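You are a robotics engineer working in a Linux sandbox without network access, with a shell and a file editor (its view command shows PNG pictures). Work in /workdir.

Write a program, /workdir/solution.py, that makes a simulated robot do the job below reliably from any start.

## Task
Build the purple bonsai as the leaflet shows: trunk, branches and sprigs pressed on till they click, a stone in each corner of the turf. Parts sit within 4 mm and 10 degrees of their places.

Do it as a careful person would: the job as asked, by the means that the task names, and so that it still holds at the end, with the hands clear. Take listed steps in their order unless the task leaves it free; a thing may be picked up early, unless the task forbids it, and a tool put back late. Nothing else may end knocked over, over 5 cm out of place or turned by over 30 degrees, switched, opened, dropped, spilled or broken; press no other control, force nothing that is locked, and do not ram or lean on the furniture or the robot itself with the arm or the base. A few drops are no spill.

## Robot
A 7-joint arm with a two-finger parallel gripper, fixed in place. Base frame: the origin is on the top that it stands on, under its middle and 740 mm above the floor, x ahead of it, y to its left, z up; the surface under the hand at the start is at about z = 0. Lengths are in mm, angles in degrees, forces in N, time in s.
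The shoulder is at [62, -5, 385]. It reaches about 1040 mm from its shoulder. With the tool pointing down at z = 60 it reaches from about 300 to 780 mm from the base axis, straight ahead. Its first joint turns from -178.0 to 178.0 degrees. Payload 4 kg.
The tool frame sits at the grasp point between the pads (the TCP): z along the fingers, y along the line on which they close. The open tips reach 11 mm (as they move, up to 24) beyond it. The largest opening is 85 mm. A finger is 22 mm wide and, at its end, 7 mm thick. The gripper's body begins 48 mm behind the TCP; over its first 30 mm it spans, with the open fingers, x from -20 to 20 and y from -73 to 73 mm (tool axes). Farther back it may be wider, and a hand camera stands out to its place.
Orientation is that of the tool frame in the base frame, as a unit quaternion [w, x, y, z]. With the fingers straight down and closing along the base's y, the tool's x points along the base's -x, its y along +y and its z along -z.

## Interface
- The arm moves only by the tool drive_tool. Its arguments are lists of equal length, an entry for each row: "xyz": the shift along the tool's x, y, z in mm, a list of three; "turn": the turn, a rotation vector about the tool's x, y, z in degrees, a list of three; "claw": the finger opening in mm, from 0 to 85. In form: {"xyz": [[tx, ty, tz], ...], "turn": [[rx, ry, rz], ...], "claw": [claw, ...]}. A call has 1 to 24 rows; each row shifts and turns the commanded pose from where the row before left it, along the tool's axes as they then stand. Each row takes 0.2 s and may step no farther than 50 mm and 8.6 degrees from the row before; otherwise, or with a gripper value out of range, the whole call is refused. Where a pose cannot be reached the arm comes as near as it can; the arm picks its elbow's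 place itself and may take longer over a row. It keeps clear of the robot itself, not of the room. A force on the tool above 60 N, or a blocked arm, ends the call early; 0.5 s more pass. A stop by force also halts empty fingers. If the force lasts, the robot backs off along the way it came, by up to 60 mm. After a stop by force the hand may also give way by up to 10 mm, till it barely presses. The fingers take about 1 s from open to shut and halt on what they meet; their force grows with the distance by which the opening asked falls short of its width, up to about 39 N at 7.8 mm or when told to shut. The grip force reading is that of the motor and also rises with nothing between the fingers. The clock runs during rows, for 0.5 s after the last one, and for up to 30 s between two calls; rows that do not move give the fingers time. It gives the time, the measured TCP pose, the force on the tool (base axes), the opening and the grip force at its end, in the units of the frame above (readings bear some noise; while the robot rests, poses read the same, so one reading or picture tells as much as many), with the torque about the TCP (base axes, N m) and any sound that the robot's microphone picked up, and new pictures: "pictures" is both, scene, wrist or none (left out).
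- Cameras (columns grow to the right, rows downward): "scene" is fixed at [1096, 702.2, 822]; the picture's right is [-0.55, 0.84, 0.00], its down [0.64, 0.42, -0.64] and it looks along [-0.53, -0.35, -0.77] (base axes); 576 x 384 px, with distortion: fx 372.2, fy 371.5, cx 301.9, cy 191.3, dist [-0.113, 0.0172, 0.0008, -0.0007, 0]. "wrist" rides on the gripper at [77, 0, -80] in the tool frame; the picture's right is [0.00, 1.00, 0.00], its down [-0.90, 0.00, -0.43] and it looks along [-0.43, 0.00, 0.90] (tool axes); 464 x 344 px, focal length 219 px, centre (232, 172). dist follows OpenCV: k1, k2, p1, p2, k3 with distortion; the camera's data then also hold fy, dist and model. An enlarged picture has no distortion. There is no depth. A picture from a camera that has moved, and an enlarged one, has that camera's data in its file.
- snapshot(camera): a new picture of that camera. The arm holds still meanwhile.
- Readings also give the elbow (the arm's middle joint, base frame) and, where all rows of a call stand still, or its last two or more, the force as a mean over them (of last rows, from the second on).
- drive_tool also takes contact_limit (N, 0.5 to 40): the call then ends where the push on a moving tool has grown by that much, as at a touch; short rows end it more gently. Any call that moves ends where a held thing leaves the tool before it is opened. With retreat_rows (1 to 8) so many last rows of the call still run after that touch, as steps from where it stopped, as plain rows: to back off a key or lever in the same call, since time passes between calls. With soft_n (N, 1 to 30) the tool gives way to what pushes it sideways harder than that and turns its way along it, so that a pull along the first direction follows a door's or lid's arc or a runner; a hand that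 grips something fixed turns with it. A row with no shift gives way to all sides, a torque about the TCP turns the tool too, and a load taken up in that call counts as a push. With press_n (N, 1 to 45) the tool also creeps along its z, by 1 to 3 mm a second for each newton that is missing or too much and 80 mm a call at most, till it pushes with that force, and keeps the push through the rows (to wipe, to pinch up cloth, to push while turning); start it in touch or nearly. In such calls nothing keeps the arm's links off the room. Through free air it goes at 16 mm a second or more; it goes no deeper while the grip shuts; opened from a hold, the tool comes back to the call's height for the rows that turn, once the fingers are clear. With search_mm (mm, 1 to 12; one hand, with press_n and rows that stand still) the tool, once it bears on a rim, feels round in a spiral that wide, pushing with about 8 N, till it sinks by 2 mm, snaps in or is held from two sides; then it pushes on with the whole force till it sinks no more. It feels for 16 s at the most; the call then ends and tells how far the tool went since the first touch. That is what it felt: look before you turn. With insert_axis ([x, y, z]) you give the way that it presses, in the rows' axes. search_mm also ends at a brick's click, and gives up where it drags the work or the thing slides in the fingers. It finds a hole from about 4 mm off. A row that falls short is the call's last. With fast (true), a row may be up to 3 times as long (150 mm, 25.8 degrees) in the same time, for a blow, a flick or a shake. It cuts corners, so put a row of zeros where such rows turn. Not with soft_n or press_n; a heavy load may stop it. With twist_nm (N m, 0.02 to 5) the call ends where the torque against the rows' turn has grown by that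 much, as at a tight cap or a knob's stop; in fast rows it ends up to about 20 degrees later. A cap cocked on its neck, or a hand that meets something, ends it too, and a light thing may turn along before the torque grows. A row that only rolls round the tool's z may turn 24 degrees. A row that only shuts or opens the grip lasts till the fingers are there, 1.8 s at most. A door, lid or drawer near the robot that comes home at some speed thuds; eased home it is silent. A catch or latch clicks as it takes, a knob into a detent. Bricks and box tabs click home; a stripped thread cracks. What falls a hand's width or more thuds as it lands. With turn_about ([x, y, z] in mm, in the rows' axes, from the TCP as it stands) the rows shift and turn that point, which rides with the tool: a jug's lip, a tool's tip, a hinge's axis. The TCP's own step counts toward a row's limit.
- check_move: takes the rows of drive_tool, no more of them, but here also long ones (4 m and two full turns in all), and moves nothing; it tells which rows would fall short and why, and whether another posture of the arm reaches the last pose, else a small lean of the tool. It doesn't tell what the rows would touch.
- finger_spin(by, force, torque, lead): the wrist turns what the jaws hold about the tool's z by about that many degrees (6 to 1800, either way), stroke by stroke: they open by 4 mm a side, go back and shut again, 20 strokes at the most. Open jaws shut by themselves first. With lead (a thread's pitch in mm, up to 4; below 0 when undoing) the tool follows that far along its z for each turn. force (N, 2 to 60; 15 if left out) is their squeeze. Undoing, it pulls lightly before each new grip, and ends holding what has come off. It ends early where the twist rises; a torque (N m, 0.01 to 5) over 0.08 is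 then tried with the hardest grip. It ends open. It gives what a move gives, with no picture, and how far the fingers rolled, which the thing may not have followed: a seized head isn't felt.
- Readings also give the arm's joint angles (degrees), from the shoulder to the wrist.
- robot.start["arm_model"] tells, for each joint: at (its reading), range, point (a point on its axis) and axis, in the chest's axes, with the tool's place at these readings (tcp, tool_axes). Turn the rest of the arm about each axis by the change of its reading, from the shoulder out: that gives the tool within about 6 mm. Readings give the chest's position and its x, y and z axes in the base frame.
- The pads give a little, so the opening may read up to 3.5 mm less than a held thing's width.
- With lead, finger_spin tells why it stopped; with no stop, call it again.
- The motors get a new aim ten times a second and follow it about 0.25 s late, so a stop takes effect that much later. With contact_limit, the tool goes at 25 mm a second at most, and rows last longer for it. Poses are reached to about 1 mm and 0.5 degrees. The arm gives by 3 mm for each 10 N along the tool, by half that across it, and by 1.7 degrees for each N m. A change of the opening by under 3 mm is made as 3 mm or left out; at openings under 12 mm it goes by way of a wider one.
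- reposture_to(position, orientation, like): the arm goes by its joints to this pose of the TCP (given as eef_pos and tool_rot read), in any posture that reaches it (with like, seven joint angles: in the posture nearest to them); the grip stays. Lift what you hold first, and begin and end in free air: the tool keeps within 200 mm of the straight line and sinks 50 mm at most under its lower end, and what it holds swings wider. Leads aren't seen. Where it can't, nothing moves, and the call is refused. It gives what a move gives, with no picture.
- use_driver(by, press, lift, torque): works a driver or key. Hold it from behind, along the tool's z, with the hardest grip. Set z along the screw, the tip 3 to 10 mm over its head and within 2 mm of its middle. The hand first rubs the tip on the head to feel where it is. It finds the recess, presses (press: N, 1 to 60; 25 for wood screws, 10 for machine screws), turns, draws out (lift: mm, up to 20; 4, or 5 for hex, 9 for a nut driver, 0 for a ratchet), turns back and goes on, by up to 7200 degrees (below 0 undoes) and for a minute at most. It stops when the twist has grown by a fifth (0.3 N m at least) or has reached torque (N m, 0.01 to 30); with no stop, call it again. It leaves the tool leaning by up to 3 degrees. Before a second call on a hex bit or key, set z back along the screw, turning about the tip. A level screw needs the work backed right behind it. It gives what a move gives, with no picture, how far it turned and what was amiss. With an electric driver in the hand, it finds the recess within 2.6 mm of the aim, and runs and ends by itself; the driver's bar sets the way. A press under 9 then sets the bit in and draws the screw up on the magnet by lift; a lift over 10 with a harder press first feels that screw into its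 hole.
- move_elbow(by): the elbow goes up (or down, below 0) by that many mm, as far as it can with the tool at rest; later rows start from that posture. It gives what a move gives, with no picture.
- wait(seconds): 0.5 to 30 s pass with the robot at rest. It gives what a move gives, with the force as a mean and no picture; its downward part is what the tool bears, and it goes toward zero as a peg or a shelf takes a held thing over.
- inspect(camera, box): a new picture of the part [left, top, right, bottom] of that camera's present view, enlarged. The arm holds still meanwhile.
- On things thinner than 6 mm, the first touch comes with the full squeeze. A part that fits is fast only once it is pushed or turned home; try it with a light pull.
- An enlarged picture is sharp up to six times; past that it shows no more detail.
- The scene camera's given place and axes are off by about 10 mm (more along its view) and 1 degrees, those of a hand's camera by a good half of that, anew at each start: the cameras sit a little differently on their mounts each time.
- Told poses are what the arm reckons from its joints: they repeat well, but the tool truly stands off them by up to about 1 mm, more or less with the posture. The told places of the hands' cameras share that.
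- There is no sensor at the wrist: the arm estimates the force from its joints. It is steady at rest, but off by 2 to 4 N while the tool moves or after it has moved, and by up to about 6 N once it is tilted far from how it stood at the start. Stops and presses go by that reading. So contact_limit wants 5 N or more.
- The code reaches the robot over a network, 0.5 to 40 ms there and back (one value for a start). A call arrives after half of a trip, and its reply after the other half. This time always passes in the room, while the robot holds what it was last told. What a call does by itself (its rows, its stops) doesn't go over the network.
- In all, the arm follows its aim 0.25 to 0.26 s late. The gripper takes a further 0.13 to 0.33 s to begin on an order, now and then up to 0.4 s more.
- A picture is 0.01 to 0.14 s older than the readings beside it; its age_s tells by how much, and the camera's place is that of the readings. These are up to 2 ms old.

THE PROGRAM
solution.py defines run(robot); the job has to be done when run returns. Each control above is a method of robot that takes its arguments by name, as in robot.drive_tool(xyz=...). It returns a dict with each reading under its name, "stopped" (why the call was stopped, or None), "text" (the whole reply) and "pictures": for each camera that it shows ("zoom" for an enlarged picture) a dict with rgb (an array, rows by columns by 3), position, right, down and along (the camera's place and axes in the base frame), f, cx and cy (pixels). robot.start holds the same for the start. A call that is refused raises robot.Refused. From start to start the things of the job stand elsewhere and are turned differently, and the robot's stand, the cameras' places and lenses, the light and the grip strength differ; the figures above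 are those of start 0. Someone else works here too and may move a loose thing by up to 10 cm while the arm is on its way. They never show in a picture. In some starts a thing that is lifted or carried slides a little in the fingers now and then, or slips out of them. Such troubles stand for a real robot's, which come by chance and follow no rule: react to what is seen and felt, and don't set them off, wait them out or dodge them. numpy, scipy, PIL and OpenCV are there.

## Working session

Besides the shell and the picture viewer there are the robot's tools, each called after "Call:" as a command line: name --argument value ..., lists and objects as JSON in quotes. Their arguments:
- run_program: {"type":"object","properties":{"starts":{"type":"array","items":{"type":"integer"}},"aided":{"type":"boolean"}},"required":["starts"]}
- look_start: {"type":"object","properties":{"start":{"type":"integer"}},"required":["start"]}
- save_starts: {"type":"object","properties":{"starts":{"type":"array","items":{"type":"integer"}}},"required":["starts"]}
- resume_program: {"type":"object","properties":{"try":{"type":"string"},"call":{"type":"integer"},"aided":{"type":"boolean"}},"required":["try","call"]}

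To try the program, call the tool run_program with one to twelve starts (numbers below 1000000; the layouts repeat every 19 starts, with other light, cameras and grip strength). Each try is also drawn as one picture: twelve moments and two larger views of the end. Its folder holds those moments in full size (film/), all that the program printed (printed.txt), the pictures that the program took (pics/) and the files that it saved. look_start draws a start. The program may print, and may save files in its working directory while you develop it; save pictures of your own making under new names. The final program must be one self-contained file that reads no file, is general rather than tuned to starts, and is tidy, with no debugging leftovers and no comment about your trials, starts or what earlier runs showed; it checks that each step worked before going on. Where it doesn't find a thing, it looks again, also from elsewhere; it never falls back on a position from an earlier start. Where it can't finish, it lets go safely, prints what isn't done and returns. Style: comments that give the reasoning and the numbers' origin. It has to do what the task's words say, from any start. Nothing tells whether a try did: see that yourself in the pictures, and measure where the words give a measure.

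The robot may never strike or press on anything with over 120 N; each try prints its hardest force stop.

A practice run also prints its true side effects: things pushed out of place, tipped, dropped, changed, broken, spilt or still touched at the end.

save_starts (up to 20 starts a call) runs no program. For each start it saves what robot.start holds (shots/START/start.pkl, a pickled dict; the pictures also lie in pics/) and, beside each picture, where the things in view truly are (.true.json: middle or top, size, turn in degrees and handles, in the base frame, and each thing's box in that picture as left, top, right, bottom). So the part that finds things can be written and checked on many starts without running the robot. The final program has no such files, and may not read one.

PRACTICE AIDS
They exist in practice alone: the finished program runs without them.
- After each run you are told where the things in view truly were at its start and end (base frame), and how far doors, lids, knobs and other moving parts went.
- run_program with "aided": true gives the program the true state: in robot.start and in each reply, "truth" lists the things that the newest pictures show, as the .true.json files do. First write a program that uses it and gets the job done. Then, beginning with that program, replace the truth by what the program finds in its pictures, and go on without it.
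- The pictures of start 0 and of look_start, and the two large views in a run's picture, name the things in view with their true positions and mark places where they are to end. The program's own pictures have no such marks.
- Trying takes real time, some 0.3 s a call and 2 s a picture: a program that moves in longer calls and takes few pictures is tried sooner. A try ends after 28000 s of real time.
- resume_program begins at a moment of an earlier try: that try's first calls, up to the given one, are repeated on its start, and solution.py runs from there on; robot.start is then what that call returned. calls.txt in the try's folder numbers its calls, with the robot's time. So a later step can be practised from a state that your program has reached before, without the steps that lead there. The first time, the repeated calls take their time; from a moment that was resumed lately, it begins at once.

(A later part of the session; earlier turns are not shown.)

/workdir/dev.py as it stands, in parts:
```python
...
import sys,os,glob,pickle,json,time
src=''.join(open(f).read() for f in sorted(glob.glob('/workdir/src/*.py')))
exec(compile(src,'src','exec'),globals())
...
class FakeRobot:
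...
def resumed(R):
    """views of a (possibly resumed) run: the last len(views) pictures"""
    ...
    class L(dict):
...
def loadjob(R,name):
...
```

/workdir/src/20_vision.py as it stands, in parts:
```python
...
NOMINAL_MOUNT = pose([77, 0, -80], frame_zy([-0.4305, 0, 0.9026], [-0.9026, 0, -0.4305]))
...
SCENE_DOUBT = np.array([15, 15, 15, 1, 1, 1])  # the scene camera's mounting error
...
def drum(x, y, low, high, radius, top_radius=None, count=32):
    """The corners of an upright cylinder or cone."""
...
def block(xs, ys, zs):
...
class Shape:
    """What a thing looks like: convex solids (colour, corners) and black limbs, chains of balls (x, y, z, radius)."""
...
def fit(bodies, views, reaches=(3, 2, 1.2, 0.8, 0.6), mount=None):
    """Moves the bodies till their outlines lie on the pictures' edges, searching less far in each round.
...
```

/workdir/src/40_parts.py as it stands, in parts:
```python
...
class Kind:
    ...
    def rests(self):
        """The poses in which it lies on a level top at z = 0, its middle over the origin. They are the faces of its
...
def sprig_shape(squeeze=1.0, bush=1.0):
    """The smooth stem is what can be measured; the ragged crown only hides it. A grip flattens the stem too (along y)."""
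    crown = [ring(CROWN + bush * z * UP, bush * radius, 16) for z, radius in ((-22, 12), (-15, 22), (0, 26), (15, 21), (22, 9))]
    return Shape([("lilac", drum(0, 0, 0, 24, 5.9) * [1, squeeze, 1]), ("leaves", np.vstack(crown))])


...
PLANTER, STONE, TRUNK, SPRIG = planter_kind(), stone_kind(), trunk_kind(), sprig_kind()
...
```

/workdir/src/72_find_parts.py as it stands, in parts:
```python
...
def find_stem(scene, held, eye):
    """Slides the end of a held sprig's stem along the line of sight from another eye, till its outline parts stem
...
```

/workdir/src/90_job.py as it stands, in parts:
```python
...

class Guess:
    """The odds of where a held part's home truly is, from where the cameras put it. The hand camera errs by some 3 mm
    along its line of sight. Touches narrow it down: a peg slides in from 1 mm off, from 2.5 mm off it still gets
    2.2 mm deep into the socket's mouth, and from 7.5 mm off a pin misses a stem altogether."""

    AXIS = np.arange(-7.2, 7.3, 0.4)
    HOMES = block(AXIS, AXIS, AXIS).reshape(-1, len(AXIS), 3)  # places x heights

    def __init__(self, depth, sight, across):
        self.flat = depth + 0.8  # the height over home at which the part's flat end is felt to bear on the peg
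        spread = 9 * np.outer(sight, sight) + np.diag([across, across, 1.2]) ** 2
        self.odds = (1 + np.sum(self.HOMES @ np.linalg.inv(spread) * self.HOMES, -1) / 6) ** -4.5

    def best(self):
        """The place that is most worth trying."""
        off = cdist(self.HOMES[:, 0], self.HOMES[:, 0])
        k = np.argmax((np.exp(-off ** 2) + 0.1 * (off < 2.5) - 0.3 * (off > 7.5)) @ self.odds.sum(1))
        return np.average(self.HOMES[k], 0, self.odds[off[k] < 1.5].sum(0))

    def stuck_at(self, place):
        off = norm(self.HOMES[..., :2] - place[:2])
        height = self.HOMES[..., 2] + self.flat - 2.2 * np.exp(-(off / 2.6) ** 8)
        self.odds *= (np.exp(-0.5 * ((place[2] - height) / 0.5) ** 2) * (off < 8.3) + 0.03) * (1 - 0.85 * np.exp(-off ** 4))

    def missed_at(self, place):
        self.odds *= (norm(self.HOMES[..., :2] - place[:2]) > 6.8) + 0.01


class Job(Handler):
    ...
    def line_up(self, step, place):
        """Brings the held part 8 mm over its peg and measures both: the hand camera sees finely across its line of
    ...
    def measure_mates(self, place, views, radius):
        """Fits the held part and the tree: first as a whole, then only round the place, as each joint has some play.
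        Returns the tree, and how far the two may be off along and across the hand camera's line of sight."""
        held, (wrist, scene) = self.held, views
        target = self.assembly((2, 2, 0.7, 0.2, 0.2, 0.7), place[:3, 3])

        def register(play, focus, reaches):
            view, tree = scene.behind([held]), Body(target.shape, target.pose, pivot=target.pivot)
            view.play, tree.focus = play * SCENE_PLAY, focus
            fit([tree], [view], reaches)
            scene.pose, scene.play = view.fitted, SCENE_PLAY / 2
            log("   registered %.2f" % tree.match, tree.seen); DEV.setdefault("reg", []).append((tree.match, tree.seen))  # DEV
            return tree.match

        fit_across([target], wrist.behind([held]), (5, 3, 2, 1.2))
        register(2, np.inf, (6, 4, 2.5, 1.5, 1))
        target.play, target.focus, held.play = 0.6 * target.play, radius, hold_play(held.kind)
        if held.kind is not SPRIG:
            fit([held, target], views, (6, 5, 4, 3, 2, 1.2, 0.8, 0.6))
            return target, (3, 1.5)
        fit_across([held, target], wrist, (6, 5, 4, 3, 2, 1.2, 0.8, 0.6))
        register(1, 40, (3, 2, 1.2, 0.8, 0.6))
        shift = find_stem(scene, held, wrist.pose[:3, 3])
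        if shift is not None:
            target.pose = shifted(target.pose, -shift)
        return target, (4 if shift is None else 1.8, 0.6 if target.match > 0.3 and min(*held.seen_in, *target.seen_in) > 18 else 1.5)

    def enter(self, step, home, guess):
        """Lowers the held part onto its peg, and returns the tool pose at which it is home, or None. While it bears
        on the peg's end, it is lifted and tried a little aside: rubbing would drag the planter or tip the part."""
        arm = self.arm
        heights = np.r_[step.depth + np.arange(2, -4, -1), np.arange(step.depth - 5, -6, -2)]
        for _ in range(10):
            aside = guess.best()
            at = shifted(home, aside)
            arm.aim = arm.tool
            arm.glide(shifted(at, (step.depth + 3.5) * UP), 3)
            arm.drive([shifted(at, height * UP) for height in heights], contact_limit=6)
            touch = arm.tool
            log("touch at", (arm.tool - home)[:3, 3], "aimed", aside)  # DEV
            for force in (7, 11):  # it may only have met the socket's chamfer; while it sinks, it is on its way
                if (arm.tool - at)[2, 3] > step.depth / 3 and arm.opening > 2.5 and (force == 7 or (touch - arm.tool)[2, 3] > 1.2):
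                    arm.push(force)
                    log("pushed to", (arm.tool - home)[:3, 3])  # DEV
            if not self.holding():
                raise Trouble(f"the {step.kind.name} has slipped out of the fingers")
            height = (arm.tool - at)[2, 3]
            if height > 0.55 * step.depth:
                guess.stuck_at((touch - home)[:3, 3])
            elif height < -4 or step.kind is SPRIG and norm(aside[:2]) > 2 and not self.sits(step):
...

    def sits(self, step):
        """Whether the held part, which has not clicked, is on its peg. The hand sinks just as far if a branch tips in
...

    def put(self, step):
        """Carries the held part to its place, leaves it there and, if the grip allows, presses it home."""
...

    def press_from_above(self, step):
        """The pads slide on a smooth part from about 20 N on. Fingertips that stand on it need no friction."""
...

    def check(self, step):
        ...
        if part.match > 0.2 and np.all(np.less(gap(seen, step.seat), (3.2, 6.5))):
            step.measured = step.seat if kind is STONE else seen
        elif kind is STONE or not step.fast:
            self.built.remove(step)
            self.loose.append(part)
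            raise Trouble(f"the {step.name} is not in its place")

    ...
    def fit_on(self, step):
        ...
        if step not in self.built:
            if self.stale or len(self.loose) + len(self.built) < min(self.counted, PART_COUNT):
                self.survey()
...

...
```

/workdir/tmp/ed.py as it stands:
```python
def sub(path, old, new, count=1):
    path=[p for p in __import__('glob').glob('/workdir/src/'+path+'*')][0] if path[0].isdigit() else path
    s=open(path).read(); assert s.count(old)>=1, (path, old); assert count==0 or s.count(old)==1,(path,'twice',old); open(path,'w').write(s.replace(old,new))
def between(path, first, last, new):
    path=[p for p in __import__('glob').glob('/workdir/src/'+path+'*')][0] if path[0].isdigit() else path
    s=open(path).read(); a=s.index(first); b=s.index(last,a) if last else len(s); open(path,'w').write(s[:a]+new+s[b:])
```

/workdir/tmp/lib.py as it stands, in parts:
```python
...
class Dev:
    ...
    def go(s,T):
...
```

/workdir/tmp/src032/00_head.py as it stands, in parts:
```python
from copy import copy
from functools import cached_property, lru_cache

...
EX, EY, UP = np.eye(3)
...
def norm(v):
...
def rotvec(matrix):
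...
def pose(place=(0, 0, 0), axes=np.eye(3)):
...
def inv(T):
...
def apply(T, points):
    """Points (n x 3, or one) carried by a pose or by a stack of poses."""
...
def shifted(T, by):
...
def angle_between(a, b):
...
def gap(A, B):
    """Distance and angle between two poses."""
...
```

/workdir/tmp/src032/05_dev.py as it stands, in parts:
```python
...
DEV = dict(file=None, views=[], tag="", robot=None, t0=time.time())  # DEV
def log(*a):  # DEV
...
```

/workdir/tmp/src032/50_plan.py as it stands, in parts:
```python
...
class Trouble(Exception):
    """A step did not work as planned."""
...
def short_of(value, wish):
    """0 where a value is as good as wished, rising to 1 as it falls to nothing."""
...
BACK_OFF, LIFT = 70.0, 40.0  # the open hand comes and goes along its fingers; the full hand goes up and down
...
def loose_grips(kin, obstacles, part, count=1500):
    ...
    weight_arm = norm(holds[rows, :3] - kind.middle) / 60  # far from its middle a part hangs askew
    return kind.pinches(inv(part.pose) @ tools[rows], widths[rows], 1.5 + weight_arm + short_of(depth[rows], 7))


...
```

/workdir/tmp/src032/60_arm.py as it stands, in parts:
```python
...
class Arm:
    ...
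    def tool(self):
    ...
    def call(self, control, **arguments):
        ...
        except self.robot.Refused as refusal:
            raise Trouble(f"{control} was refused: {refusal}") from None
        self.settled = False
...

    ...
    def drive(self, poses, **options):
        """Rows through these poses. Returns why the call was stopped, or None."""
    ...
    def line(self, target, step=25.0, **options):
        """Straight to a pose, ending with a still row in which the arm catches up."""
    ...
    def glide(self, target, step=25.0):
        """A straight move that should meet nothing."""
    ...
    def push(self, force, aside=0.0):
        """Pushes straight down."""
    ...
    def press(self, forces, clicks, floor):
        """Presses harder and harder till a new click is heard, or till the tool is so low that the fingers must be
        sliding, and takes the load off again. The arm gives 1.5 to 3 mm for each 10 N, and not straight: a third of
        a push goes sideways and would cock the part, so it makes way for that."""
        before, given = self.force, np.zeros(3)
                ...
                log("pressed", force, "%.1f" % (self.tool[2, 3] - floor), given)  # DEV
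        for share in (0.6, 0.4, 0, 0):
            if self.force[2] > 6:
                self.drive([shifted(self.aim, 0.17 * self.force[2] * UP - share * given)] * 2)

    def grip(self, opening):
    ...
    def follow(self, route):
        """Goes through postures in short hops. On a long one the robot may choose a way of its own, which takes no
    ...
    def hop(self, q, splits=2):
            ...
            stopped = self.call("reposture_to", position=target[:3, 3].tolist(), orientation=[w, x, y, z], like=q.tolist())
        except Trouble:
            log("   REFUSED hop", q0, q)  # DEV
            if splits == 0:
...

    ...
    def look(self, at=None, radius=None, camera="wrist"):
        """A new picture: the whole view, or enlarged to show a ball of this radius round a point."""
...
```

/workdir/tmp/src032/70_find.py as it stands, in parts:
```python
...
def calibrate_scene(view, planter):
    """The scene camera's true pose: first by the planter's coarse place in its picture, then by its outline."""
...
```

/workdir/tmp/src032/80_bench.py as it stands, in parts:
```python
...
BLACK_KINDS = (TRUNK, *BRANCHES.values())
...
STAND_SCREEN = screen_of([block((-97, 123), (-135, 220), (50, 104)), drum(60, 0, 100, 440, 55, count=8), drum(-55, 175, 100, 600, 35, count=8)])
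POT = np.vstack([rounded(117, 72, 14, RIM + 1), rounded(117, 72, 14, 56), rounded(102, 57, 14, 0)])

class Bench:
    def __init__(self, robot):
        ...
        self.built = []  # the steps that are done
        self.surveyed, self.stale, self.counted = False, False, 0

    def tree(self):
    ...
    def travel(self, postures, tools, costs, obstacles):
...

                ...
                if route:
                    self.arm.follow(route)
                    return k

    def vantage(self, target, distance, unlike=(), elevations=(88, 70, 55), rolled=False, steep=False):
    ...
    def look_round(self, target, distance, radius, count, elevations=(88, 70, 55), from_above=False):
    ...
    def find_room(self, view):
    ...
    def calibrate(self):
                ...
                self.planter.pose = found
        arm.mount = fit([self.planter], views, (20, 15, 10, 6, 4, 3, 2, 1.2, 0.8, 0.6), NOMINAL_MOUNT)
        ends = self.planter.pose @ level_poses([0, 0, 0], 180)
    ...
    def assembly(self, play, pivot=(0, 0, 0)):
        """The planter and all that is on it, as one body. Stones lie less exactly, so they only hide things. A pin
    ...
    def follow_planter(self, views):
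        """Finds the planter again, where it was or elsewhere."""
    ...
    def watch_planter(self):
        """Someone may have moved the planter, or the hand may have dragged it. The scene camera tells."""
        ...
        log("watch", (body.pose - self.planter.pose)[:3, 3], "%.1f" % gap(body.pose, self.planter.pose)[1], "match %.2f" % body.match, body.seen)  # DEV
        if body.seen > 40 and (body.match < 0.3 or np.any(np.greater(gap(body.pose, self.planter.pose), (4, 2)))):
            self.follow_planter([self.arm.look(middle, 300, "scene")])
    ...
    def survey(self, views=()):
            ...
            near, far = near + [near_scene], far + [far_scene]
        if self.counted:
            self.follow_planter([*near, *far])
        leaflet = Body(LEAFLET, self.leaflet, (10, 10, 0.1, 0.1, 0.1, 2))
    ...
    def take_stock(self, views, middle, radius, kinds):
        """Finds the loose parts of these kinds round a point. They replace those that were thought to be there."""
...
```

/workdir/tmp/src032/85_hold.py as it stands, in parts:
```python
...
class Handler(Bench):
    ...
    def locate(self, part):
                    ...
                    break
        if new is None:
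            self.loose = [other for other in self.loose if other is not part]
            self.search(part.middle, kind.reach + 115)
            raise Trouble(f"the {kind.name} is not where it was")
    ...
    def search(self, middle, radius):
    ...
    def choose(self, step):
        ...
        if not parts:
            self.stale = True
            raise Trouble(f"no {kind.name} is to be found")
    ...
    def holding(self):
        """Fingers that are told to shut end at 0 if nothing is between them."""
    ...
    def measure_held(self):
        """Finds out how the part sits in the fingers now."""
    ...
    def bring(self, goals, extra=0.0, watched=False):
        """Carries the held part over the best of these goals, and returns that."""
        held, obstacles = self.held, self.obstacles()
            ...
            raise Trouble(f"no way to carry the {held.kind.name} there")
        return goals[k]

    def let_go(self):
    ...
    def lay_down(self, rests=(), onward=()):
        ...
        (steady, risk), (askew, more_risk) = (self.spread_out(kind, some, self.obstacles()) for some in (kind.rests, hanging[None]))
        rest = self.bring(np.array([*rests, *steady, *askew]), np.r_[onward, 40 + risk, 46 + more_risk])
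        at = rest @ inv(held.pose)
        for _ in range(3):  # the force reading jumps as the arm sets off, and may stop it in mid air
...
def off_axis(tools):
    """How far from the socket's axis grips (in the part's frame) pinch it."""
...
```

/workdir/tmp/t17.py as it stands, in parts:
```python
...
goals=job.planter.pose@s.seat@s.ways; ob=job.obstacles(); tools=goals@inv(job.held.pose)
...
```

```bash
cd /workdir && grep -h "REFUSED\|was refused" runs/03[0-2]_*/log.txt | cut -c1-330 | tail -32; grep -c "dq " runs/032_*/log.txt; cat src/10_kin.py | sed -n 1,93p | cut -c1-200
```

```text
 311    REFUSED hop [  -4.7   48.4   -8.1  117.  -108.3   17.   -24.7] [ -4.   46.5 -15.8 115.6 -94.   -4.1 -66.4]
 315    REFUSED hop [ -3.9  46.4 -15.4 115.6 -96.2  -3.8 -64. ] [  -3.3   44.5  -23.4  114.2  -79.8  -25.2 -108.1]
1837    REFUSED hop [ 70.2  39.8  36.  121.6 100.3 -27.7 -74.9] [ 66.5  45.3  34.6 101.7  85.9   2.6 -35.4]
 310    REFUSED hop [ 20.4  52.7  18.9  60.   81.9 -22.6  38.8] [15.  43.1 10.5 71.9 58.3  4.8 22.5]
 760    REFUSED hop [-33.2  64.4  27.1  75.1  90.9 -27.6 -38. ] [-20.3  55.1  16.7  76.1  72.   10.4 -26.7]
1273    REFUSED hop [-10.5  44.   16.9  67.  -89.9 -18.9 -33. ] [-23.4  38.3  25.8  52.6 -68.5   3.6 -48.3]
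1682    REFUSED hop [  1.7  39.5   2.3 131.9  84.3 -15.3  41.5] [  5.9  30.    4.  136.1  60.2  15.8  71. ]
 705    REFUSED hop [  3.9  27.2  -1.5  98.8 109.8 -29.5  20.2] [11.4 27.5 -2.  98.2 75.8 -1.5  7.6]
 387    REFUSED hop [-48.9  47.  -13.9  95.2 -47.4  16.  118.6] [-49.2  47.4 -25.3 101.9 -80.9  -9.9 109.6]
 389    REFUSED hop [-46.   46.3 -20.2 102.  -78.6  -6.5 105.3] [ -49.8   47.9  -37.2  108.5 -113.4  -36.1   99.9]
1747    REFUSED hop [ 71.3  41.    1.8 115.3 109.    3.   -2.6] [ 77.   33.9  -4.  111.8  83.6  47.7  23.6]
2347    REFUSED hop [  80.4   27.8    1.4  109.6 -136.3  -67.1   -7.9] [  80.4   10.5    0.    99.7 -150.2  -79.4  -31.8]
2347    REFUSED hop [  80.4   27.8    1.4  109.6 -136.3  -67.1   -7.9] [  80.4   19.1    0.7  104.6 -143.3  -73.3  -19.8]
2349    REFUSED hop [  79.5   19.    -0.5  104.6 -143.   -73.4  -20. ] [  80.4   10.5    0.    99.7 -150.2  -79.4  -31.8]
2349    REFUSED hop [  79.5   19.    -0.5  104.6 -143.   -73.4  -20. ] [  80.    14.7   -0.2  102.1 -146.6  -76.4  -25.9]
 791    REFUSED hop [ 20.   55.2  21.2  47.4  85.3 -25.3  17.4] [20.9 43.5 17.6 56.2 53.3  3.  10.9]
1142    REFUSED hop [  22.7   15.6    0.   117.4  -57.3    9.2 -112.3] [  35.7   17.1    4.   123.1  -93.   -21.4 -111.9]
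1222    REFUSED hop [ 26.7  11.2  -2.5 116.7 125.7  -6.7  59.3] [ 40.2   8.3  -4.8 122.3  85.   27.4  60.1]
1542    REFUSED hop [ 84.5  19.9  53.5 119.2 -27.7  45.9 -40.4] [ 91.4  13.   74.7 130.6 -52.8  36.5 -21.6]
1542    REFUSED hop [ 84.5  19.9  53.5 119.2 -27.7  45.9 -40.4] [ 87.9  16.4  64.1 124.9 -40.3  41.2 -31. ]
1543    REFUSED hop [ 83.9  17.5  55.8 121.9 -32.8  43.  -36.9] [ 87.9  16.4  64.1 124.9 -40.3  41.2 -31. ]
1543 TROUBLE reposture_to was refused: it found no way there; nothing moved
2132    REFUSED hop [  25.    52.4  -20.    64.4 -105.   -31.3   14.2] [ 17.9  46.3 -10.2  64.1 -65.8  -5.6  13. ]
1001    REFUSED hop [ 40.8  56.7  -4.4 128.4  80.4 -43.   -6.9] [ 45.1  36.1  -5.  125.6  77.   -7.   20.5]
1005    REFUSED hop [ 46.3  36.   -3.4 125.5  80.6  -7.7  16.4] [ 49.4  15.6  -5.6 122.8  73.5  29.   47.8]
runs/032_start22/log.txt:156
runs/032_start28/log.txt:496
runs/032_start29/log.txt:375
runs/032_start31/log.txt:449
runs/032_start35/log.txt:521
runs/032_start36/log.txt:442
# ---------------------------------------------------------------- kinematics

def axis_turns(axis, angles):
    """Rotation matrices about one axis for an array of angles."""
    cross = np.cross(np.eye(3), axis)
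    a = np.radians(angles)[..., None, None]
    return np.eye(3) + np.sin(a) * cross + (1 - np.cos(a)) * (cross @ cross)


class Kinematics:
    """The arm of robot.start["arm_model"], brought back to its zero posture (straight up)."""

    def __init__(self, start):
        model = start["arm_model"]
        chest = pose(start["chest position"], np.array(start["chest axes"]).T)
        points = apply(chest, model["point"])
        axes = unit(np.array(model["axis"]) @ chest[:3, :3].T)
        tool = chest @ pose(model["tcp"], Rotation.from_matrix(np.array(model["tool_axes"]).T).as_matrix())
        for j, angle in enumerate(model["at"]):
            turn = rot(-angle * axes[j])
            undo = pose(points[j] - turn @ points[j], turn)
            points[j + 1:], axes[j + 1:] = apply(undo, points[j + 1:]), axes[j + 1:] @ turn.T
            tool = undo @ tool
        self.points, self.axes, self.tool = points, axes, tool
        self.low, self.high = np.array(model["range"], float).T
        self.shoulder = np.array([points[0, 0], points[0, 1], points[1, 2]])
        self.upper, self.fore = points[3, 2] - points[1, 2], points[5, 2] - points[3, 2]
        self.hand = tool[2, 3] - points[5, 2]

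    def chain(self, q):
        """Tool poses, joint points and joint axes for postures q (... x 7)."""
        q = np.asarray(q, float)
        R, p = np.eye(3), np.zeros(3)
        points, axes = [], []
        for j in range(7):
            points.append(np.broadcast_to(R @ self.points[j] + p, q.shape[:-1] + (3,)))
            axes.append(np.broadcast_to(R @ self.axes[j], q.shape[:-1] + (3,)))
            R = R @ axis_turns(self.axes[j], q[..., j])
            p = points[-1] - R @ self.points[j]
        return pose(p, R) @ self.tool, np.stack(points, -2), np.stack(axes, -2)

    def forward(self, q):
        return self.chain(q)[0]

    def refine(self, T, q, rounds=6):
        """The postures nearest to q that reach T (damped Newton), and by how many mm they miss."""
        q = np.array(q, float)
        for step in range(rounds + 1):
            now, points, axes = self.chain(q)
            turn = 0.5 * np.cross(now[..., :3, :3], T[..., :3, :3], axis=-2).sum(-1)
            error = np.concatenate([T[..., :3, 3] - now[..., :3, 3], 300 * turn], -1)  # 300 mm weigh as 1 rad
            if step == rounds:
                return q, norm(error)
            J = np.concatenate([np.cross(axes, now[..., None, :3, 3] - points), 300 * axes], -1)
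            Jt = np.swapaxes(J, -1, -2)
            move = (J @ np.linalg.solve(Jt @ J + 100 * np.eye(6), error[..., None]))[..., 0]
            q = np.clip(q + np.clip(np.degrees(move), -15, 15), self.low, self.high)

    def postures(self, T, swivels=(0, -25, 25, -50, 50)):
        """Closed-form postures (poses x swivels*2 x 7) of the arm without its 12 mm link offsets,
        for elbows swung so far from straight up and both wrist flips; NaN where out of reach."""
        reach = T[:, :3, 3] - self.hand * T[:, :3, 2] - self.shoulder
        d = norm(reach)
        bend = (d ** 2 - self.upper ** 2 - self.fore ** 2) / (2 * self.upper * self.fore)
        q4 = np.arccos(np.where(np.abs(bend) < 1, bend, np.nan))[:, None]
        lift = np.arctan2(self.fore * np.sin(q4), self.upper + self.fore * np.cos(q4))[..., None]
        line = unit(reach)[:, None]
        side = unit(np.cross(UP, line))
        s = np.radians(swivels)[None, :, None]
        hinge = np.cos(s) * side - np.sin(s) * np.cross(line, side)
        upper = np.cos(lift) * line + np.sin(lift) * np.cross(line, hinge)
        elbow = np.stack([np.cross(hinge, upper), hinge, upper], -1)
        # Of the shoulder's two solutions, the one whose first joint faces the wrist.
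        sign = np.where(np.sum(upper[..., :2] * line[..., :2], -1) < 0, -1.0, 1.0)
        q1, q2, q3 = self.euler(elbow, sign)
        wrist = np.swapaxes(elbow @ axis_turns(EY, np.degrees(q4)), -1, -2) @ (T[:, None, :3, :3] @ self.tool[:3, :3].T)
        out = []
        for flip in (1.0, -1.0):
            q5, q6, q7 = self.euler(wrist, flip)
            out.append(np.stack([q1, q2, -q3, np.broadcast_to(q4, q1.shape), -q5, q6, -q7], -1))
        return np.degrees(np.concatenate(out, 1))

    @staticmethod
    def euler(R, sign):
        """Angles of R = Rz Ry Rz, the middle one with the given sign."""
        return (np.arctan2(sign * R[..., 1, 2], sign * R[..., 0, 2]), sign * np.arccos(np.clip(R[..., 2, 2], -1, 1)),
                np.arctan2(sign * R[..., 2, 1], -sign * R[..., 2, 0]))

    def slack(self, q):
        """Degrees left to the nearest joint limit; NaN postures get a large negative value."""
        return np.nan_to_num(np.minimum(q - self.low, self.high - q).min(-1), nan=-999)
```

```bash
cd /workdir && grep -n "^LIFT\|^BACK_OFF\|LIFT, \|class Trouble" -A1 src/*.py | head -12; grep -n "def short_of" -A4 src/00_head.py; cat tmp/c4.py | cut -c1-250; cat exp/state.py | cut -c1-200
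```

```text
src/50_plan.py:3:class Trouble(Exception):
src/50_plan.py-4-    """A step did not work as planned."""
--
src/50_plan.py:92:BACK_OFF, LIFT = 70.0, 40.0  # the open hand comes and goes along its fingers; the full hand goes up and down
src/50_plan.py-93-
from dev import *
for run in [os.path.basename(d) for d in sorted(glob.glob('runs/03[12]_*'))]:
    V=resumed(run)
    try: job,steps=loadjob(run,'done7')
    except Exception as e: continue
    n=int(run.split('start')[1]); t=[t for t in truth(n) if 'planter' in t['name']][0]
    ks=[k+1 for k,tag in enumerate(V.tags) if tag=='watch' and V[k+1].fixed]
    L=open(f'runs/{run}/log.txt').read(); 
    import re
    i=L.find('===== sprig'); m=re.search(r'picture (\d+) watch',L[i:]) if i>0 else None
    if not m: continue
    v=V[int(m.group(1))]; told=told_camera(v.meta); cal=loadjob(run,'bench')[0].arm.scene.pose
    def d(P): return np.r_[(P-told)[:3,3]@told[:3,:3],rotvec(told[:3,:3].T@P[:3,:3])]
    print(run,'planter err',job.planter.pose[:2,3]-t['centre'][:2],'cal',d(cal),'used',d(v.pose))
    for name,start,reaches in (('cal',cal,(8,5,3,2,1.2,.8)),('cal2',cal,(12,10,8,6,5,4,3,2,1.2,.8))):
        w=copy(v); w.pose=start; w.play=SCENE_DOUBT; b=job.assembly(None); fit([b],[w],reaches); print('   ',name,d(w.fitted),'%.2f'%b.match,b.seen)
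KINDS = {k.name: k for k in (PLANTER, STONE, SPRIG, *BLACK_KINDS, *BOARDS)}
def dump(job, name):
    a = job.arm
    P = lambda p: (p.kind.name, p.pose)
    save(name, dict(table=job.table, leaflet=job.leaflet, planter=job.planter.pose, mount=a.mount, scene=a.scene.pose, cal=a.scene_is_calibrated, aim=a.aim, claw=a.claw,
        boards=[P(p) for p in job.boards], loose=[P(p) for p in job.loose], built=[(s.name, s.measured) for s in job.built], slack=[s.name for s in job.built if not s.fast], counted=job.counted, new=1
        held=None if job.held is None else (*P(job.held), job.held.width), t=a.reading["t"], reading={k: v for k, v in a.reading.items() if k not in ("truth", "pictures")}, start={k: v for k, v in DEV
    log("STATE", name, "t", a.reading["t"])
def load(robot, path, steps):
    S = pickle.load(open(path, "rb"))
    now = robot.start
    class R:
        start = S["start"]
    job = Job(R); a = job.arm; a.robot = robot; a.reading = now; DEV["start"] = S["start"]
    if "joint angles" not in now: a.call("wait", seconds=0.5)
    a.mount, a.scene.pose, a.scene_is_calibrated, a.aim, a.claw = S["mount"], S["scene"], S["cal"], S["aim"], S["claw"]
    job.table, job.leaflet, job.surveyed = S["table"], S["leaflet"], True
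    job.planter = Part(PLANTER, S["planter"], play=(15, 15, 0.5, 0.05, 0.05, 5))
    job.boards = [Part(KINDS[k], T) for k, T in S["boards"]]; job.loose = [Part(KINDS[k], T) for k, T in S["loose"]]
    for name, seat in S["built"]:
        s = [s for s in steps if s.name == name][0]; s.measured = seat if "new" in S else None; job.built.append(s); s.fast = name not in S.get("slack", ())
    job.counted = S.get("counted", 18)
    if S["held"]:
        k, T, w = S["held"]; job.held = Part(KINDS[k], T, (1.2, 1.0, 1.2, 3, 6, 3)); job.held.held, job.held.width = True, w
        if k == "sprig": job.held.shape = sprig_shape(min(a.opening / 40, 1))
    return job
class Resumed:
    def __init__(s, robot): s.real, s.start = robot, pickle.load(open(RESUME, "rb"))["start"]
```

```bash
cd /workdir && grep -n "short_of" -A3 src/50_plan.py | head -8; cat > tmp/e1.py <<'EOF'
from ed import *
# ---- refusals
sub('50','''    """A step did not work as planned."""
''','''    """A step did not work as planned."""


class Refusal(Trouble):
    """The robot would not make a move."""
''')
sub('60','raise Trouble(f"{control} was refused','raise Refusal(f"{control} was refused')
sub('60','''        except Trouble:
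            log("   REFUSED''','''        except Refusal:  # as a rule, only because the wrist passes through its straight posture
            log("   REFUSED''')
sub('80','''                    self.arm.follow(route)
                    return k
''','''                    with suppress(Refusal):  # the robot keeps clear of itself by rules of its own
                        self.arm.follow(route)
                        return k
''')
sub('00','from copy import copy\n','from contextlib import suppress\nfrom copy import copy\n')
# ---- press
sub('60','''sliding, and takes the load off again. The arm gives 1.5 to 3 mm for each 10 N, and not straight: a third of
        a push goes sideways and would cock the part, so it makes way for that."""''','''sliding (which it returns), and takes the load off again. The arm gives 1.5 to 3 mm for each 10 N, and not
        straight: a third of a push goes sideways and would cock the part, so it makes way for that."""''')
sub('60','''        for share in (0.6, 0.4, 0, 0):
            if self.force[2] > 6:
                self.drive([shifted(self.aim, 0.17 * self.force[2] * UP - share * given)] * 2)
''','''        sunk = self.tool[2, 3] <= floor
        for share in (0.6, 0.4, 0, 0):
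            if self.force[2] > 6:
                self.drive([shifted(self.aim, 0.17 * self.force[2] * UP - share * given)] * 2)
        return sunk
''')
# ---- planter and scene camera
sub('80','self.surveyed, self.stale, self.counted = False, False, 0','''self.surveyed, self.counted = False, 0  # how many parts the last survey found, loose or built
        self.stock_in_doubt = self.planter_in_doubt = False''')
sub('80','self.stale, self.counted = False,','self.stock_in_doubt, self.counted = False,')
sub('85','self.stale = True','self.stock_in_doubt = True')
sub('90','self.stale or','self.stock_in_doubt or')
between('80','''        if body.seen > 40 and (body.match < 0.3''','''        if self.counted:
            self.follow_planter([*near''','''        shift, turn = gap(body.pose, self.planter.pose)
        if body.seen > 40 and (body.match < 0.3 or shift > 4 or turn > 2):
            self.follow_planter([self.arm.look(middle, 300, "scene")])
            self.planter_in_doubt = True
        elif body.seen > 100 and body.match > 0.45 and shift > 1.5:
            self.planter.pose = body.pose
        if self.planter_in_doubt:
            self.follow_planter(self.look_round(apply(self.planter.pose, [0, 0, 100]), 330, 160, 2))
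            self.planter_in_doubt = False
            self.tune_scene()

    def tune_scene(self):
        """For when the hand camera has just seen the planter. The tree shows the scene camera's own error better than
        the flat rim did, which leaves it up to 10 mm off at the height of the pins."""
        DEV["tag"] = "tune"  # DEV
        body, view = self.assembly(None), self.arm.look(apply(self.planter.pose, [0, 0, 100]), 170, "scene")
        view.play = SCENE_DOUBT
        for _ in range(2):
            fit([body], [view], (12, 10, 8, 6, 5, 4, 3, 2, 1.2, 0.8))
            view.pose = view.fitted
        log("tune scene", (view.pose - self.arm.scene.pose)[:3, 3], "match %.2f" % body.match, body.seen)  # DEV
        if body.match > 0.45 and body.seen > 100:
            self.arm.scene.pose = view.pose

    def survey(self, views=()):
        """Looks over both halves of the table with both cameras, and finds everything anew. Given the views of the
        calibration, it refines that: from far off, a roll of the hand camera on its mount shows better."""
        arm, halves, wide, close = self.arm, [], [], []
        for x in (330, -370):
            DEV["tag"] = "near" if x > 0 else "far"  # DEV
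            halves.append(self.look_round(apply(self.table, [x, 240, 20]), 420, 400, 3))
            DEV["tag"] = "scene"  # DEV
            close.append(arm.look(apply(self.planter.pose, [0, 0, 60]), 150, "scene"))
            wide.append(arm.look(apply(self.table, [-x, 240, 20]), 300, "scene"))  # the half that the arm is not over
        near, far = halves
        if views:
            before = arm.mount  # DEV
            arm.mount = fit([self.planter], [*views, *near, *far], FAR_REACHES, arm.mount)
            log("mount refit", (arm.mount - before)[:3, 3], rotvec(before[:3, :3].T @ arm.mount[:3, :3]), "match %.2f" % self.planter.match)  # DEV
        for view in close:
            if not arm.scene_is_calibrated and (found := calibrate_scene(view, self.planter.pose)) is not None:
                arm.scene.pose, arm.scene_is_calibrated = found, True
                self.find_room(arm.scene)
        if arm.scene_is_calibrated:
            for half, view in zip((far, near), wide):
                view.pose = arm.scene.pose
                half.append(view)
''')
sub('80','(20, 15, 10, 6, 4, 3, 2, 1.2, 0.8, 0.6), NOMINAL_MOUNT','FAR_REACHES, NOMINAL_MOUNT')
sub('80','POT = np.vstack','FAR_REACHES = (20, 15, 10, 6, 4, 3, 2, 1.2, 0.8, 0.6)  # for fits that start from an uncalibrated camera\nPOT = np.vstack')
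# ---- phantom
sub('85','''        if new is None:
            self.loose = [other for other in self.loose if other is not part]
''','''        self.loose = [other for other in self.loose if other is not part or other is new]
        if new is None:
''')
# ---- guess
between('90','class Guess:','    def best(self):','''class Guess:
    """The odds of where a held part's home truly is, from where the cameras put it. They err most along the hand
    camera's line of sight. Touches narrow it down: a peg slides in from 1 mm off, from 2.5 mm off it still gets
    2.2 mm deep into the socket's mouth, and from 7.5 mm off a pin misses a stem altogether."""

    AXIS = np.arange(-11, 11.1, 0.5)
    HOMES = block(AXIS, AXIS, AXIS).reshape(-1, len(AXIS), 3)  # places x heights

    def __init__(self, depth, sight, along, across):
        self.flat = depth + 0.8  # the height over home at which the part's flat end is felt to bear on the peg
        spread = along ** 2 * np.outer(sight, sight) + np.diag([across, across, 1.2]) ** 2
        self.odds = (1 + np.sum(self.HOMES @ np.linalg.inv(spread) * self.HOMES, -1) / 6) ** -4.5

''')
sub('90','''        register(2, np.inf, (6, 4, 2.5, 1.5, 1))
''','''        self.planter_in_doubt = not register(2, np.inf, (6, 4, 2.5, 1.5, 1))
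''')
sub('90','''            return tree.match
''','''            return tree.match > 0.3 or tree.seen < 100
''')
sub('90','''        def register(play, focus, reaches):
''','''        def register(play, focus, reaches):
            """Lays the scene camera's picture on the tree as the hand camera has it. Returns whether they agree."""
''')
sub('90','shift = find_stem(scene, held, wrist.pose[:3, 3])','shift = None if self.planter_in_doubt else find_stem(scene, held, wrist.pose[:3, 3])')
sub('90','(4 if shift is None else 1.8,','(3.5 if shift is None else 1.5,')
between('90','    def enter(self, step, home, guess):','    def sits(self, step):','''    def touch_down(self, step, at):
        """Lowers the held part till it meets something, and sees whether a light push takes it on. Returns the tool's
        pose at the touch."""
        arm = self.arm
        arm.aim = arm.tool
        arm.glide(shifted(at, (step.depth + 3.5) * UP), 3)
        heights = np.r_[step.depth + np.arange(2, -4, -1), np.arange(step.depth - 5, -6, -2)]
        arm.drive([shifted(at, height * UP) for height in heights], contact_limit=6)
        touch = arm.tool
        log("touch at", (arm.tool - at)[:3, 3])  # DEV
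        for force in (7, 11):  # it may only have met the socket's chamfer; while it sinks, it is on its way
            if (arm.tool - at)[2, 3] > step.depth / 3 and arm.opening > 2.5 and (force == 7 or (touch - arm.tool)[2, 3] > 1.2):
                arm.push(force)
                log("pushed to", (arm.tool - at)[:3, 3])  # DEV
        return touch

    def enter(self, step, home, guess, wary):
        """Gets the held part onto its peg and, if the grip allows, presses it home. Returns whether it may be let go.
        While it bears on the peg's end, it is lifted and tried a little aside: rubbing would drag the planter or tip
        the part. A sprig that is all the way down and stands a full push with no click is on the twig beside its pin."""
        arm, clicks, sprig = self.arm, self.arm.clicks, step.kind is SPRIG
        for _ in range(10):
            aside = guess.best()
            log("aimed", aside)  # DEV
            at = shifted(home, aside)
            touch = self.touch_down(step, at)
            if arm.clicks == clicks and not self.holding():
                raise Trouble(f"the {step.kind.name} has slipped out of the fingers")
            height, slid = (arm.tool - at)[2, 3], False
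            on = arm.clicks > clicks or -4 < height < 0.55 * step.depth and (not sprig or norm(aside[:2]) < 2 or self.sits(step))
            if on and (sprig or off_axis(inv(self.held.pose)) < 16.5):  # as by the trunk's stem; from farther out a press would tilt it
                slid = arm.press((9, 13, 17, 22, 28), clicks, min(arm.tool[2, 3] - 3.5, at[2, 3] - 2.5))
            step.fast = arm.clicks > clicks
            if step.fast or on and (not sprig or slid or height > 1.5):
                return step.fast or not (sprig and wary) and self.sits(step)
            (guess.stuck_at if height > 0.55 * step.depth else guess.missed_at)((touch - home)[:3, 3])
            arm.line(shifted(arm.aim, max(step.depth + 5 - height, 5) * UP), 4)
        return False

''')
between('90','    def put(self, step):','    def press_from_above(self, step):','''    def approach(self, step, costs):
        """Carries the held part over its place, and returns which of the step's ways it is to be left in."""
        self.watch_planter()
        for _ in range(2):  # a part that has slid in the fingers on the way wants another pose of the hand
            before = self.held.pose
            way = self.bring(self.planter.pose @ step.seat @ step.ways, costs, step.kind is SPRIG)
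            self.measure_held()
            if np.all(np.less(gap(before, self.held.pose), (4, 6))):
                break
        return step.ways[way]

    def put(self, step):
        """Leaves the held part in its place. If a sprig will not go on, the hand comes from another side, where the
        cameras err otherwise."""
        arm, costs = self.arm, 2 * step.ways[:, 2, 3]
        for tries in range(3):
            way = self.approach(step, costs)
            home, guess = self.line_up(step, step.seat @ way)
            if step.kind is STONE:
                arm.aim = arm.tool
                arm.line(shifted(home, -0.8 * UP), 2, contact_limit=10)  # let go in the air, it spins
                log("stone left at", (arm.tool - home)[:3, 3], way[2, 3])  # DEV
                break
            if self.enter(step, home, guess, wary=tries == 0):
                break
            arm.line(shifted(arm.aim, (home[2, 3] + LIFT - arm.aim[2, 3]) * UP), 4)
            self.measure_held()
            costs = costs + 5 * short_of(angle_between(step.ways[:, :3, 0], way[:3, 0]), 60)
        else:
            raise Trouble(f"the {step.name} does not go on")
        self.built.append(step)
        self.let_go()

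''')
sub('85','"""Carries the held part over the best of these goals, and returns that."""','"""Carries the held part over the best of these goals, and returns its number."""')
sub('85','''        return goals[k]
''','''        return k
''')
sub('85','''        rest = self.bring(np.array([*rests, *steady, *askew]), np.r_[onward, 40 + risk, 46 + more_risk])
''','''        rests = np.array([*rests, *steady, *askew])
        rest = rests[self.bring(rests, np.r_[onward, 40 + risk, 46 + more_risk])]
''')
sub('90','''            step.measured = step.seat if kind is STONE else seen
''','''            step.measured = step.seat if kind is STONE else seen
            if kind in BLACK_KINDS and base.match > 0.45:
                self.planter.pose = base.pose
                self.tune_scene()
''')
EOF
cd tmp && python e1.py && cd .. && python tmp/b2.py && cat tmp/t17.py | cut -c1-200 | head -60
```

```text
67:def short_of(value, wish):
68-    """0 where a value is as good as wished, rising to 1 as it falls to nothing."""
69-    return np.clip(1 - value / wish, 0, None)
70-
--
83:        bent = short_of(np.abs(ways[..., 5]).min(0), 25) + short_of(ways[..., 3].min(0), 25)
84:        cost[fine] = np.where(gap_left > 4, 2 * short_of(slack[fine], 15) + 2 * short_of(gap_left, 30) + 2 * bent
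85-                              + np.abs(ways[0] - near) @ JOINT_WEIGHT / 300, np.inf)
src rms [1.52 1.14 1.49] med 0.84 >1.5/3/6: 19 8 3 of 81 scene ok 70 24s
from dev import *
job,steps=loadjob('031_start34','done7')
t=time.time()
for s in steps[8:10]:
    part,c=job.choose(s); print(s.name,np.sort(c)[[0,50,100]],time.time()-t)
job,steps=loadjob('030_start2','held14')
s=[s for s in steps if s not in job.built][0]; print(s.name)
goals=job.planter.pose@s.seat@s.ways; ob=job.obstacles(); tools=goals@inv(job.held.pose)
cost,q=rate_grips(job.kin,ob,tools,np.full(len(tools),42),5,job.arm.joints,-2); print(cost.round(1)); print(job.blindness(tools,q,goals[0],ob).round(1))
```

```bash
cd /workdir && sed -i "s#glob.glob('/workdir/src/\*.py')#glob.glob(os.environ.get('SRC','/workdir/src')+'/*.py')#" dev.py && cat > tmp/r1.py <<'EOF'
# regression of locating sprigs
from dev import *
import re
E=[]
for R in sorted(glob.glob('runs/03[02]_*')):
    run=os.path.basename(R); V=resumed(run); step=''; pics=[]; L=open(R+'/log.txt').read().splitlines()
    try: job,steps=loadjob(run,'done7')
    except Exception: continue
    for i,l in enumerate(L):
        if '=====' in l: step=l
        m=re.search(r'picture (\d+) (\w+)',l)
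        if m: pics=pics+[int(m.group(1))] if m.group(2)=='locate' else []
        if 'located match' in l and 'sprig' in step and 'truth' in L[i+1] and len(pics)==2:
            g=re.search(r'truth \[([^\]]*)\] (\S+) (\S+) err \[([^\]]*)\]',L[i+1]); c=np.array(eval(g.group(1))); e0=np.array(g.group(4).split(),float)
            if norm(e0)>20: continue
            job.loose=[]; found=job.take_stock([V[k] for k in pics],c,70,{SPRIG})
            if not found: print(run,pics,'none'); continue
            p=min(found,key=lambda p:norm(p.middle-c)); fit([p],p.views,(5,3,2,1.2,.8,.6)); e=apply(p.pose,[0,0,30])-c; dt=angle_between(p.pose[:3,2],UP)-float(g.group(3))
            E.append([norm(e),abs(dt),p.match,p.seen])
            if norm(e)>3 or abs(dt)>8 or p.match<0.45 or p.seen<16: print(run[1:3]+'/'+run[9:],pics,e.round(1),'dt %.0f'%dt,'tilt',g.group(3),'m %.2f'%p.match,p.seen)
E=np.array(E); print(len(E),np.percentile(E,(10,50,90),axis=0))
EOF
(SRC=/workdir/tmp/src032 python tmp/r1.py > tmp/o1.txt 2>&1 &  python tmp/r1.py > tmp/o2.txt 2>&1; wait); cat tmp/o1.txt; echo; cat tmp/o2.txt
```

```text
30/0 [115, 116] [0.4 2.  0. ] dt 0 tilt 0 m 0.36 11
32/31 [134, 135] [-3.1 -0.9 -0.3] dt -0 tilt 90 m 0.58 38
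32/35 [114, 115] [-1.2 -2.8 -4.1] dt 4 tilt 90 m 0.93 28
32/35 [169, 170] [-1.5  3.7 -1. ] dt -0 tilt 90 m 0.43 7
68 [[ 0.5   0.01  0.66 31.5 ]
 [ 1.26  0.05  0.88 41.  ]
 [ 2.22  0.52  1.   46.3 ]]

30/0 [115, 116] [0.9 2.  0. ] dt 0 tilt 0 m 0.00 11
30/2 [146, 147] [-0.1  0.7  0. ] dt -0 tilt 90 m 0.41 70
30/5 [148, 149] [-4.7 -0.2  0.2] dt 0 tilt 90 m 0.56 50
32/31 [134, 135] [-3.  -0.6 -0.3] dt -0 tilt 90 m 0.51 65
32/35 [114, 115] [-1.2 -2.8 -3.9] dt 4 tilt 90 m 0.89 28
32/35 [169, 170] [-2.4  3.6 -1. ] dt -0 tilt 90 m 0.38 26
32/35 [249, 250] [ 0.1 -1.3 -0. ] dt -0 tilt 90 m 0.42 71
68 [[ 0.5   0.01  0.53 42.7 ]
 [ 1.22  0.05  0.7  66.5 ]
 [ 2.3   0.18  0.87 70.  ]]
```

```bash
cd /workdir && cat > tmp/e1.py <<'EOF'
from ed import *
sub('40','''    return Shape([("lilac", drum(0, 0, 0, 24, 5.9) * [1, squeeze, 1]), ("leaves", np.vstack(crown))])''',
'''    return Shape([("lilac", drum(0, 0, 0, 22, 5.9) * [1, squeeze, 1]), ("hidden", drum(0, 0, 21, 28, 6.5, count=12)), ("leaves", np.vstack(crown))])''')
EOF
cd tmp && python e1.py && cd .. && (python tmp/r1.py > tmp/o2.txt 2>&1 & python tmp/b2.py 2.5;  python tmp/h1.py "[{}]"; wait); cat tmp/o2.txt
```

```text
   30/1 152 ? [-0.3 -3.2 -1.4] [63 10] [71  0] losz -0.16 ang 99 w31 dh 0.0 [ 3.4  0.7 -1. ]
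   30/1 169 ? [-2.  -3.3 -1.5] [62 10] [69  0] losz -0.18 ang 98 w33 dh 0.0 [ 3.3  0.7 -1.2]
   30/2 182  [-2.1 -3.1  4. ] [56 10] [6 0] losz -0.64 ang 39 w44 dh 0.0 [-1.8  0.2 -0.7]
   30/2 199  [-0.7 -2.9  3.1] [55 10] [5 0] losz -0.64 ang 39 w44 dh 0.0 [-1.3 -1.1 -1.1]
   32/28 135  [ 4.4 -0.2 -1.3] [73  0] [82  0] losz -0.29 ang 106 w33 dh 0.0 [-0.1  1.1 -1. ]
   32/28 229  [ 4.3 -0.4 -1.3] [75  0] [57  0] losz -0.27 ang 97 w33 dh 0.0 [ 0.7  1.4 -0.6]
   32/35 231  [ 2.3 -6.7 -2.5] [74  0] [22  0] losz -0.22 ang 99 w33 dh 0.0 [ 3.5 -0.1 -0.4]
   32/35 245  [ 7.8 -0.3 -1.7] [54  0] [61  0] losz -0.18 ang 98 w33 dh 0.0 [0.7 0.6 0.9]
   32/35 259  [ 6.4 -0.4 -1.5] [76  0] [94  0] losz -0.40 ang 68 w44 dh 0.0 [3.1 1.8 0. ]
src rms [1.6  1.15 1.53] med 0.83 >1.5/3/6: 20 9 3 of 81 scene ok 69 29s
   30/0 134 True [-3.17  4.76  0.83] dtilt -1 true tilt 1 match 0.99 69 w31
   30/0 137 True [-2.18  2.63  1.62] dtilt -1 true tilt 2 match 1.00 76 w42
   30/0 148 True [ 3.27 -1.86  0.88] dtilt -3 true tilt 9 match 0.90 81 w44
   30/0 153 True [ 2.58 -2.47  0.42] dtilt -3 true tilt 8 match 0.94 79 w44
   30/0 191 True [ 0.78 -2.04  3.09] dtilt -1 true tilt 2 match 0.97 68 w32
   30/1 158 True [ 3.89 -2.3  -2.67] dtilt -2 true tilt 5 match 0.82 79 w41
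   32/28 146 False [ -2.35   8.12 -19.15] dtilt -131 true tilt 131 match 0.22 67 w36
   32/28 149 False [ -2.7    5.42 -10.87] dtilt -130 true tilt 130 match 0.39 62 w36
   32/28 154 False [ 3.6   4.33 -6.28] dtilt -125 true tilt 125 match 0.43 65 w36
   32/29 160 True [ 4.43 -3.16 -3.62] dtilt -10 true tilt 15 match 1.00 76 w33
   32/35 231 True [ 0.92  2.85 -2.46] dtilt -1 true tilt 3 match 1.00 75 w33
   32/35 281 True [-2.55  0.13 -1.73] dtilt -6 true tilt 8 match 0.85 66 w33
{} 70 rms [1.33 1.35 1.41 1.9 ] match [8.5 9.7] 3s
30/0 [115, 116] [1.  0.9 0. ] dt 0 tilt 0 m 0.09 11
30/5 [148, 149] [-3.8 -0.1  0.3] dt 0 tilt 90 m 0.57 40
32/35 [114, 115] [-1.3 -2.6 -4. ] dt 4 tilt 90 m 0.90 29
32/35 [169, 170] [-1.5  4.1 -1. ] dt -0 tilt 90 m 0.44 9
68 [[ 0.52  0.01  0.62 33.  ]
 [ 1.24  0.05  0.83 46.  ]
 [ 2.14  0.18  0.98 53.  ]]
```

```bash
cd /workdir && PAT=10 ./prep.py - - && (python -m pyflakes solution.py 2>&1 | head); python tmp/t17.py | cut -c1-150
```

```text
2678 solution.py
python3.13: No module named pyflakes
sprig 1 on the forked branch [0.71 1.06 1.35] 0.5160439014434814
sprig 2 on the forked branch [0.69 0.99 1.28] 0.9911198616027832
sprig 3 on the long branch
[inf inf inf inf inf inf inf inf inf inf inf inf inf inf inf inf inf inf 1.7 4.4 inf inf inf inf]
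[1.1 3.9 4.5 3.4 0.6 0.1 0.  0.  0.  0.  0.  0.  0.  0.  2.2 2.6 1.5 3.3 3.9 1.2 2.  2.  2.3 1.4]
```

```bash
cd /workdir && cat > tmp/lint.py <<'EOF'
import ast,sys,builtins,symtable,re
s=open('solution.py').read(); t=symtable.symtable(s,'s','exec'); tree=ast.parse(s)
top={x.get_name() for x in t.get_symbols() if x.is_assigned() or x.is_imported() or x.is_namespace()}
used=set()
def walk(t):
    for x in t.get_symbols():
        if x.is_referenced() and (x.is_global() or t.get_type()=='module'): used.add(x.get_name())
    for c in t.get_children(): walk(c)
walk(t)
print('undefined',used-top-set(dir(builtins))); print('unused',top-used)
attrs={n.attr for n in ast.walk(tree) if isinstance(n,ast.Attribute) and isinstance(n.ctx,ast.Load)}
stored={n.attr for n in ast.walk(tree) if isinstance(n,ast.Attribute) and isinstance(n.ctx,ast.Store)}
meths={f.name for c in ast.walk(tree) if isinstance(c,ast.ClassDef) for f in c.body if isinstance(f,ast.FunctionDef)}
print('unused methods/attrs',(meths|stored)-attrs)
selfattrs={n.attr for n in ast.walk(tree) if isinstance(n,ast.Attribute) and isinstance(n.value,ast.Name) and n.value.id in('self','arm','step','held','part','kind')}
print('unknown attrs',selfattrs-stored-meths)
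for f in ast.walk(tree):
    if isinstance(f,ast.FunctionDef):
        st={n.id for n in ast.walk(f) if isinstance(n,ast.Name) and isinstance(n.ctx,ast.Store)}; ld={n.id for n in ast.walk(f) if isinstance(n,ast.Name) and isinstance(n.ctx,ast.Load)}
        un=(st|{a.arg for a in f.args.args})-ld-{'_','self'}
        if un: print('unused local',f.name,un)
EOF
python tmp/lint.py
```

```text
undefined set()
unused {'least_squares', 'ndimage', 'run', 'wrap', 'sys'}
unused methods/attrs set()
unknown attrs {'HOMES', 'FAR'}
unused local HOOK {'job', 'steps'}
unused local load {'start'}
```

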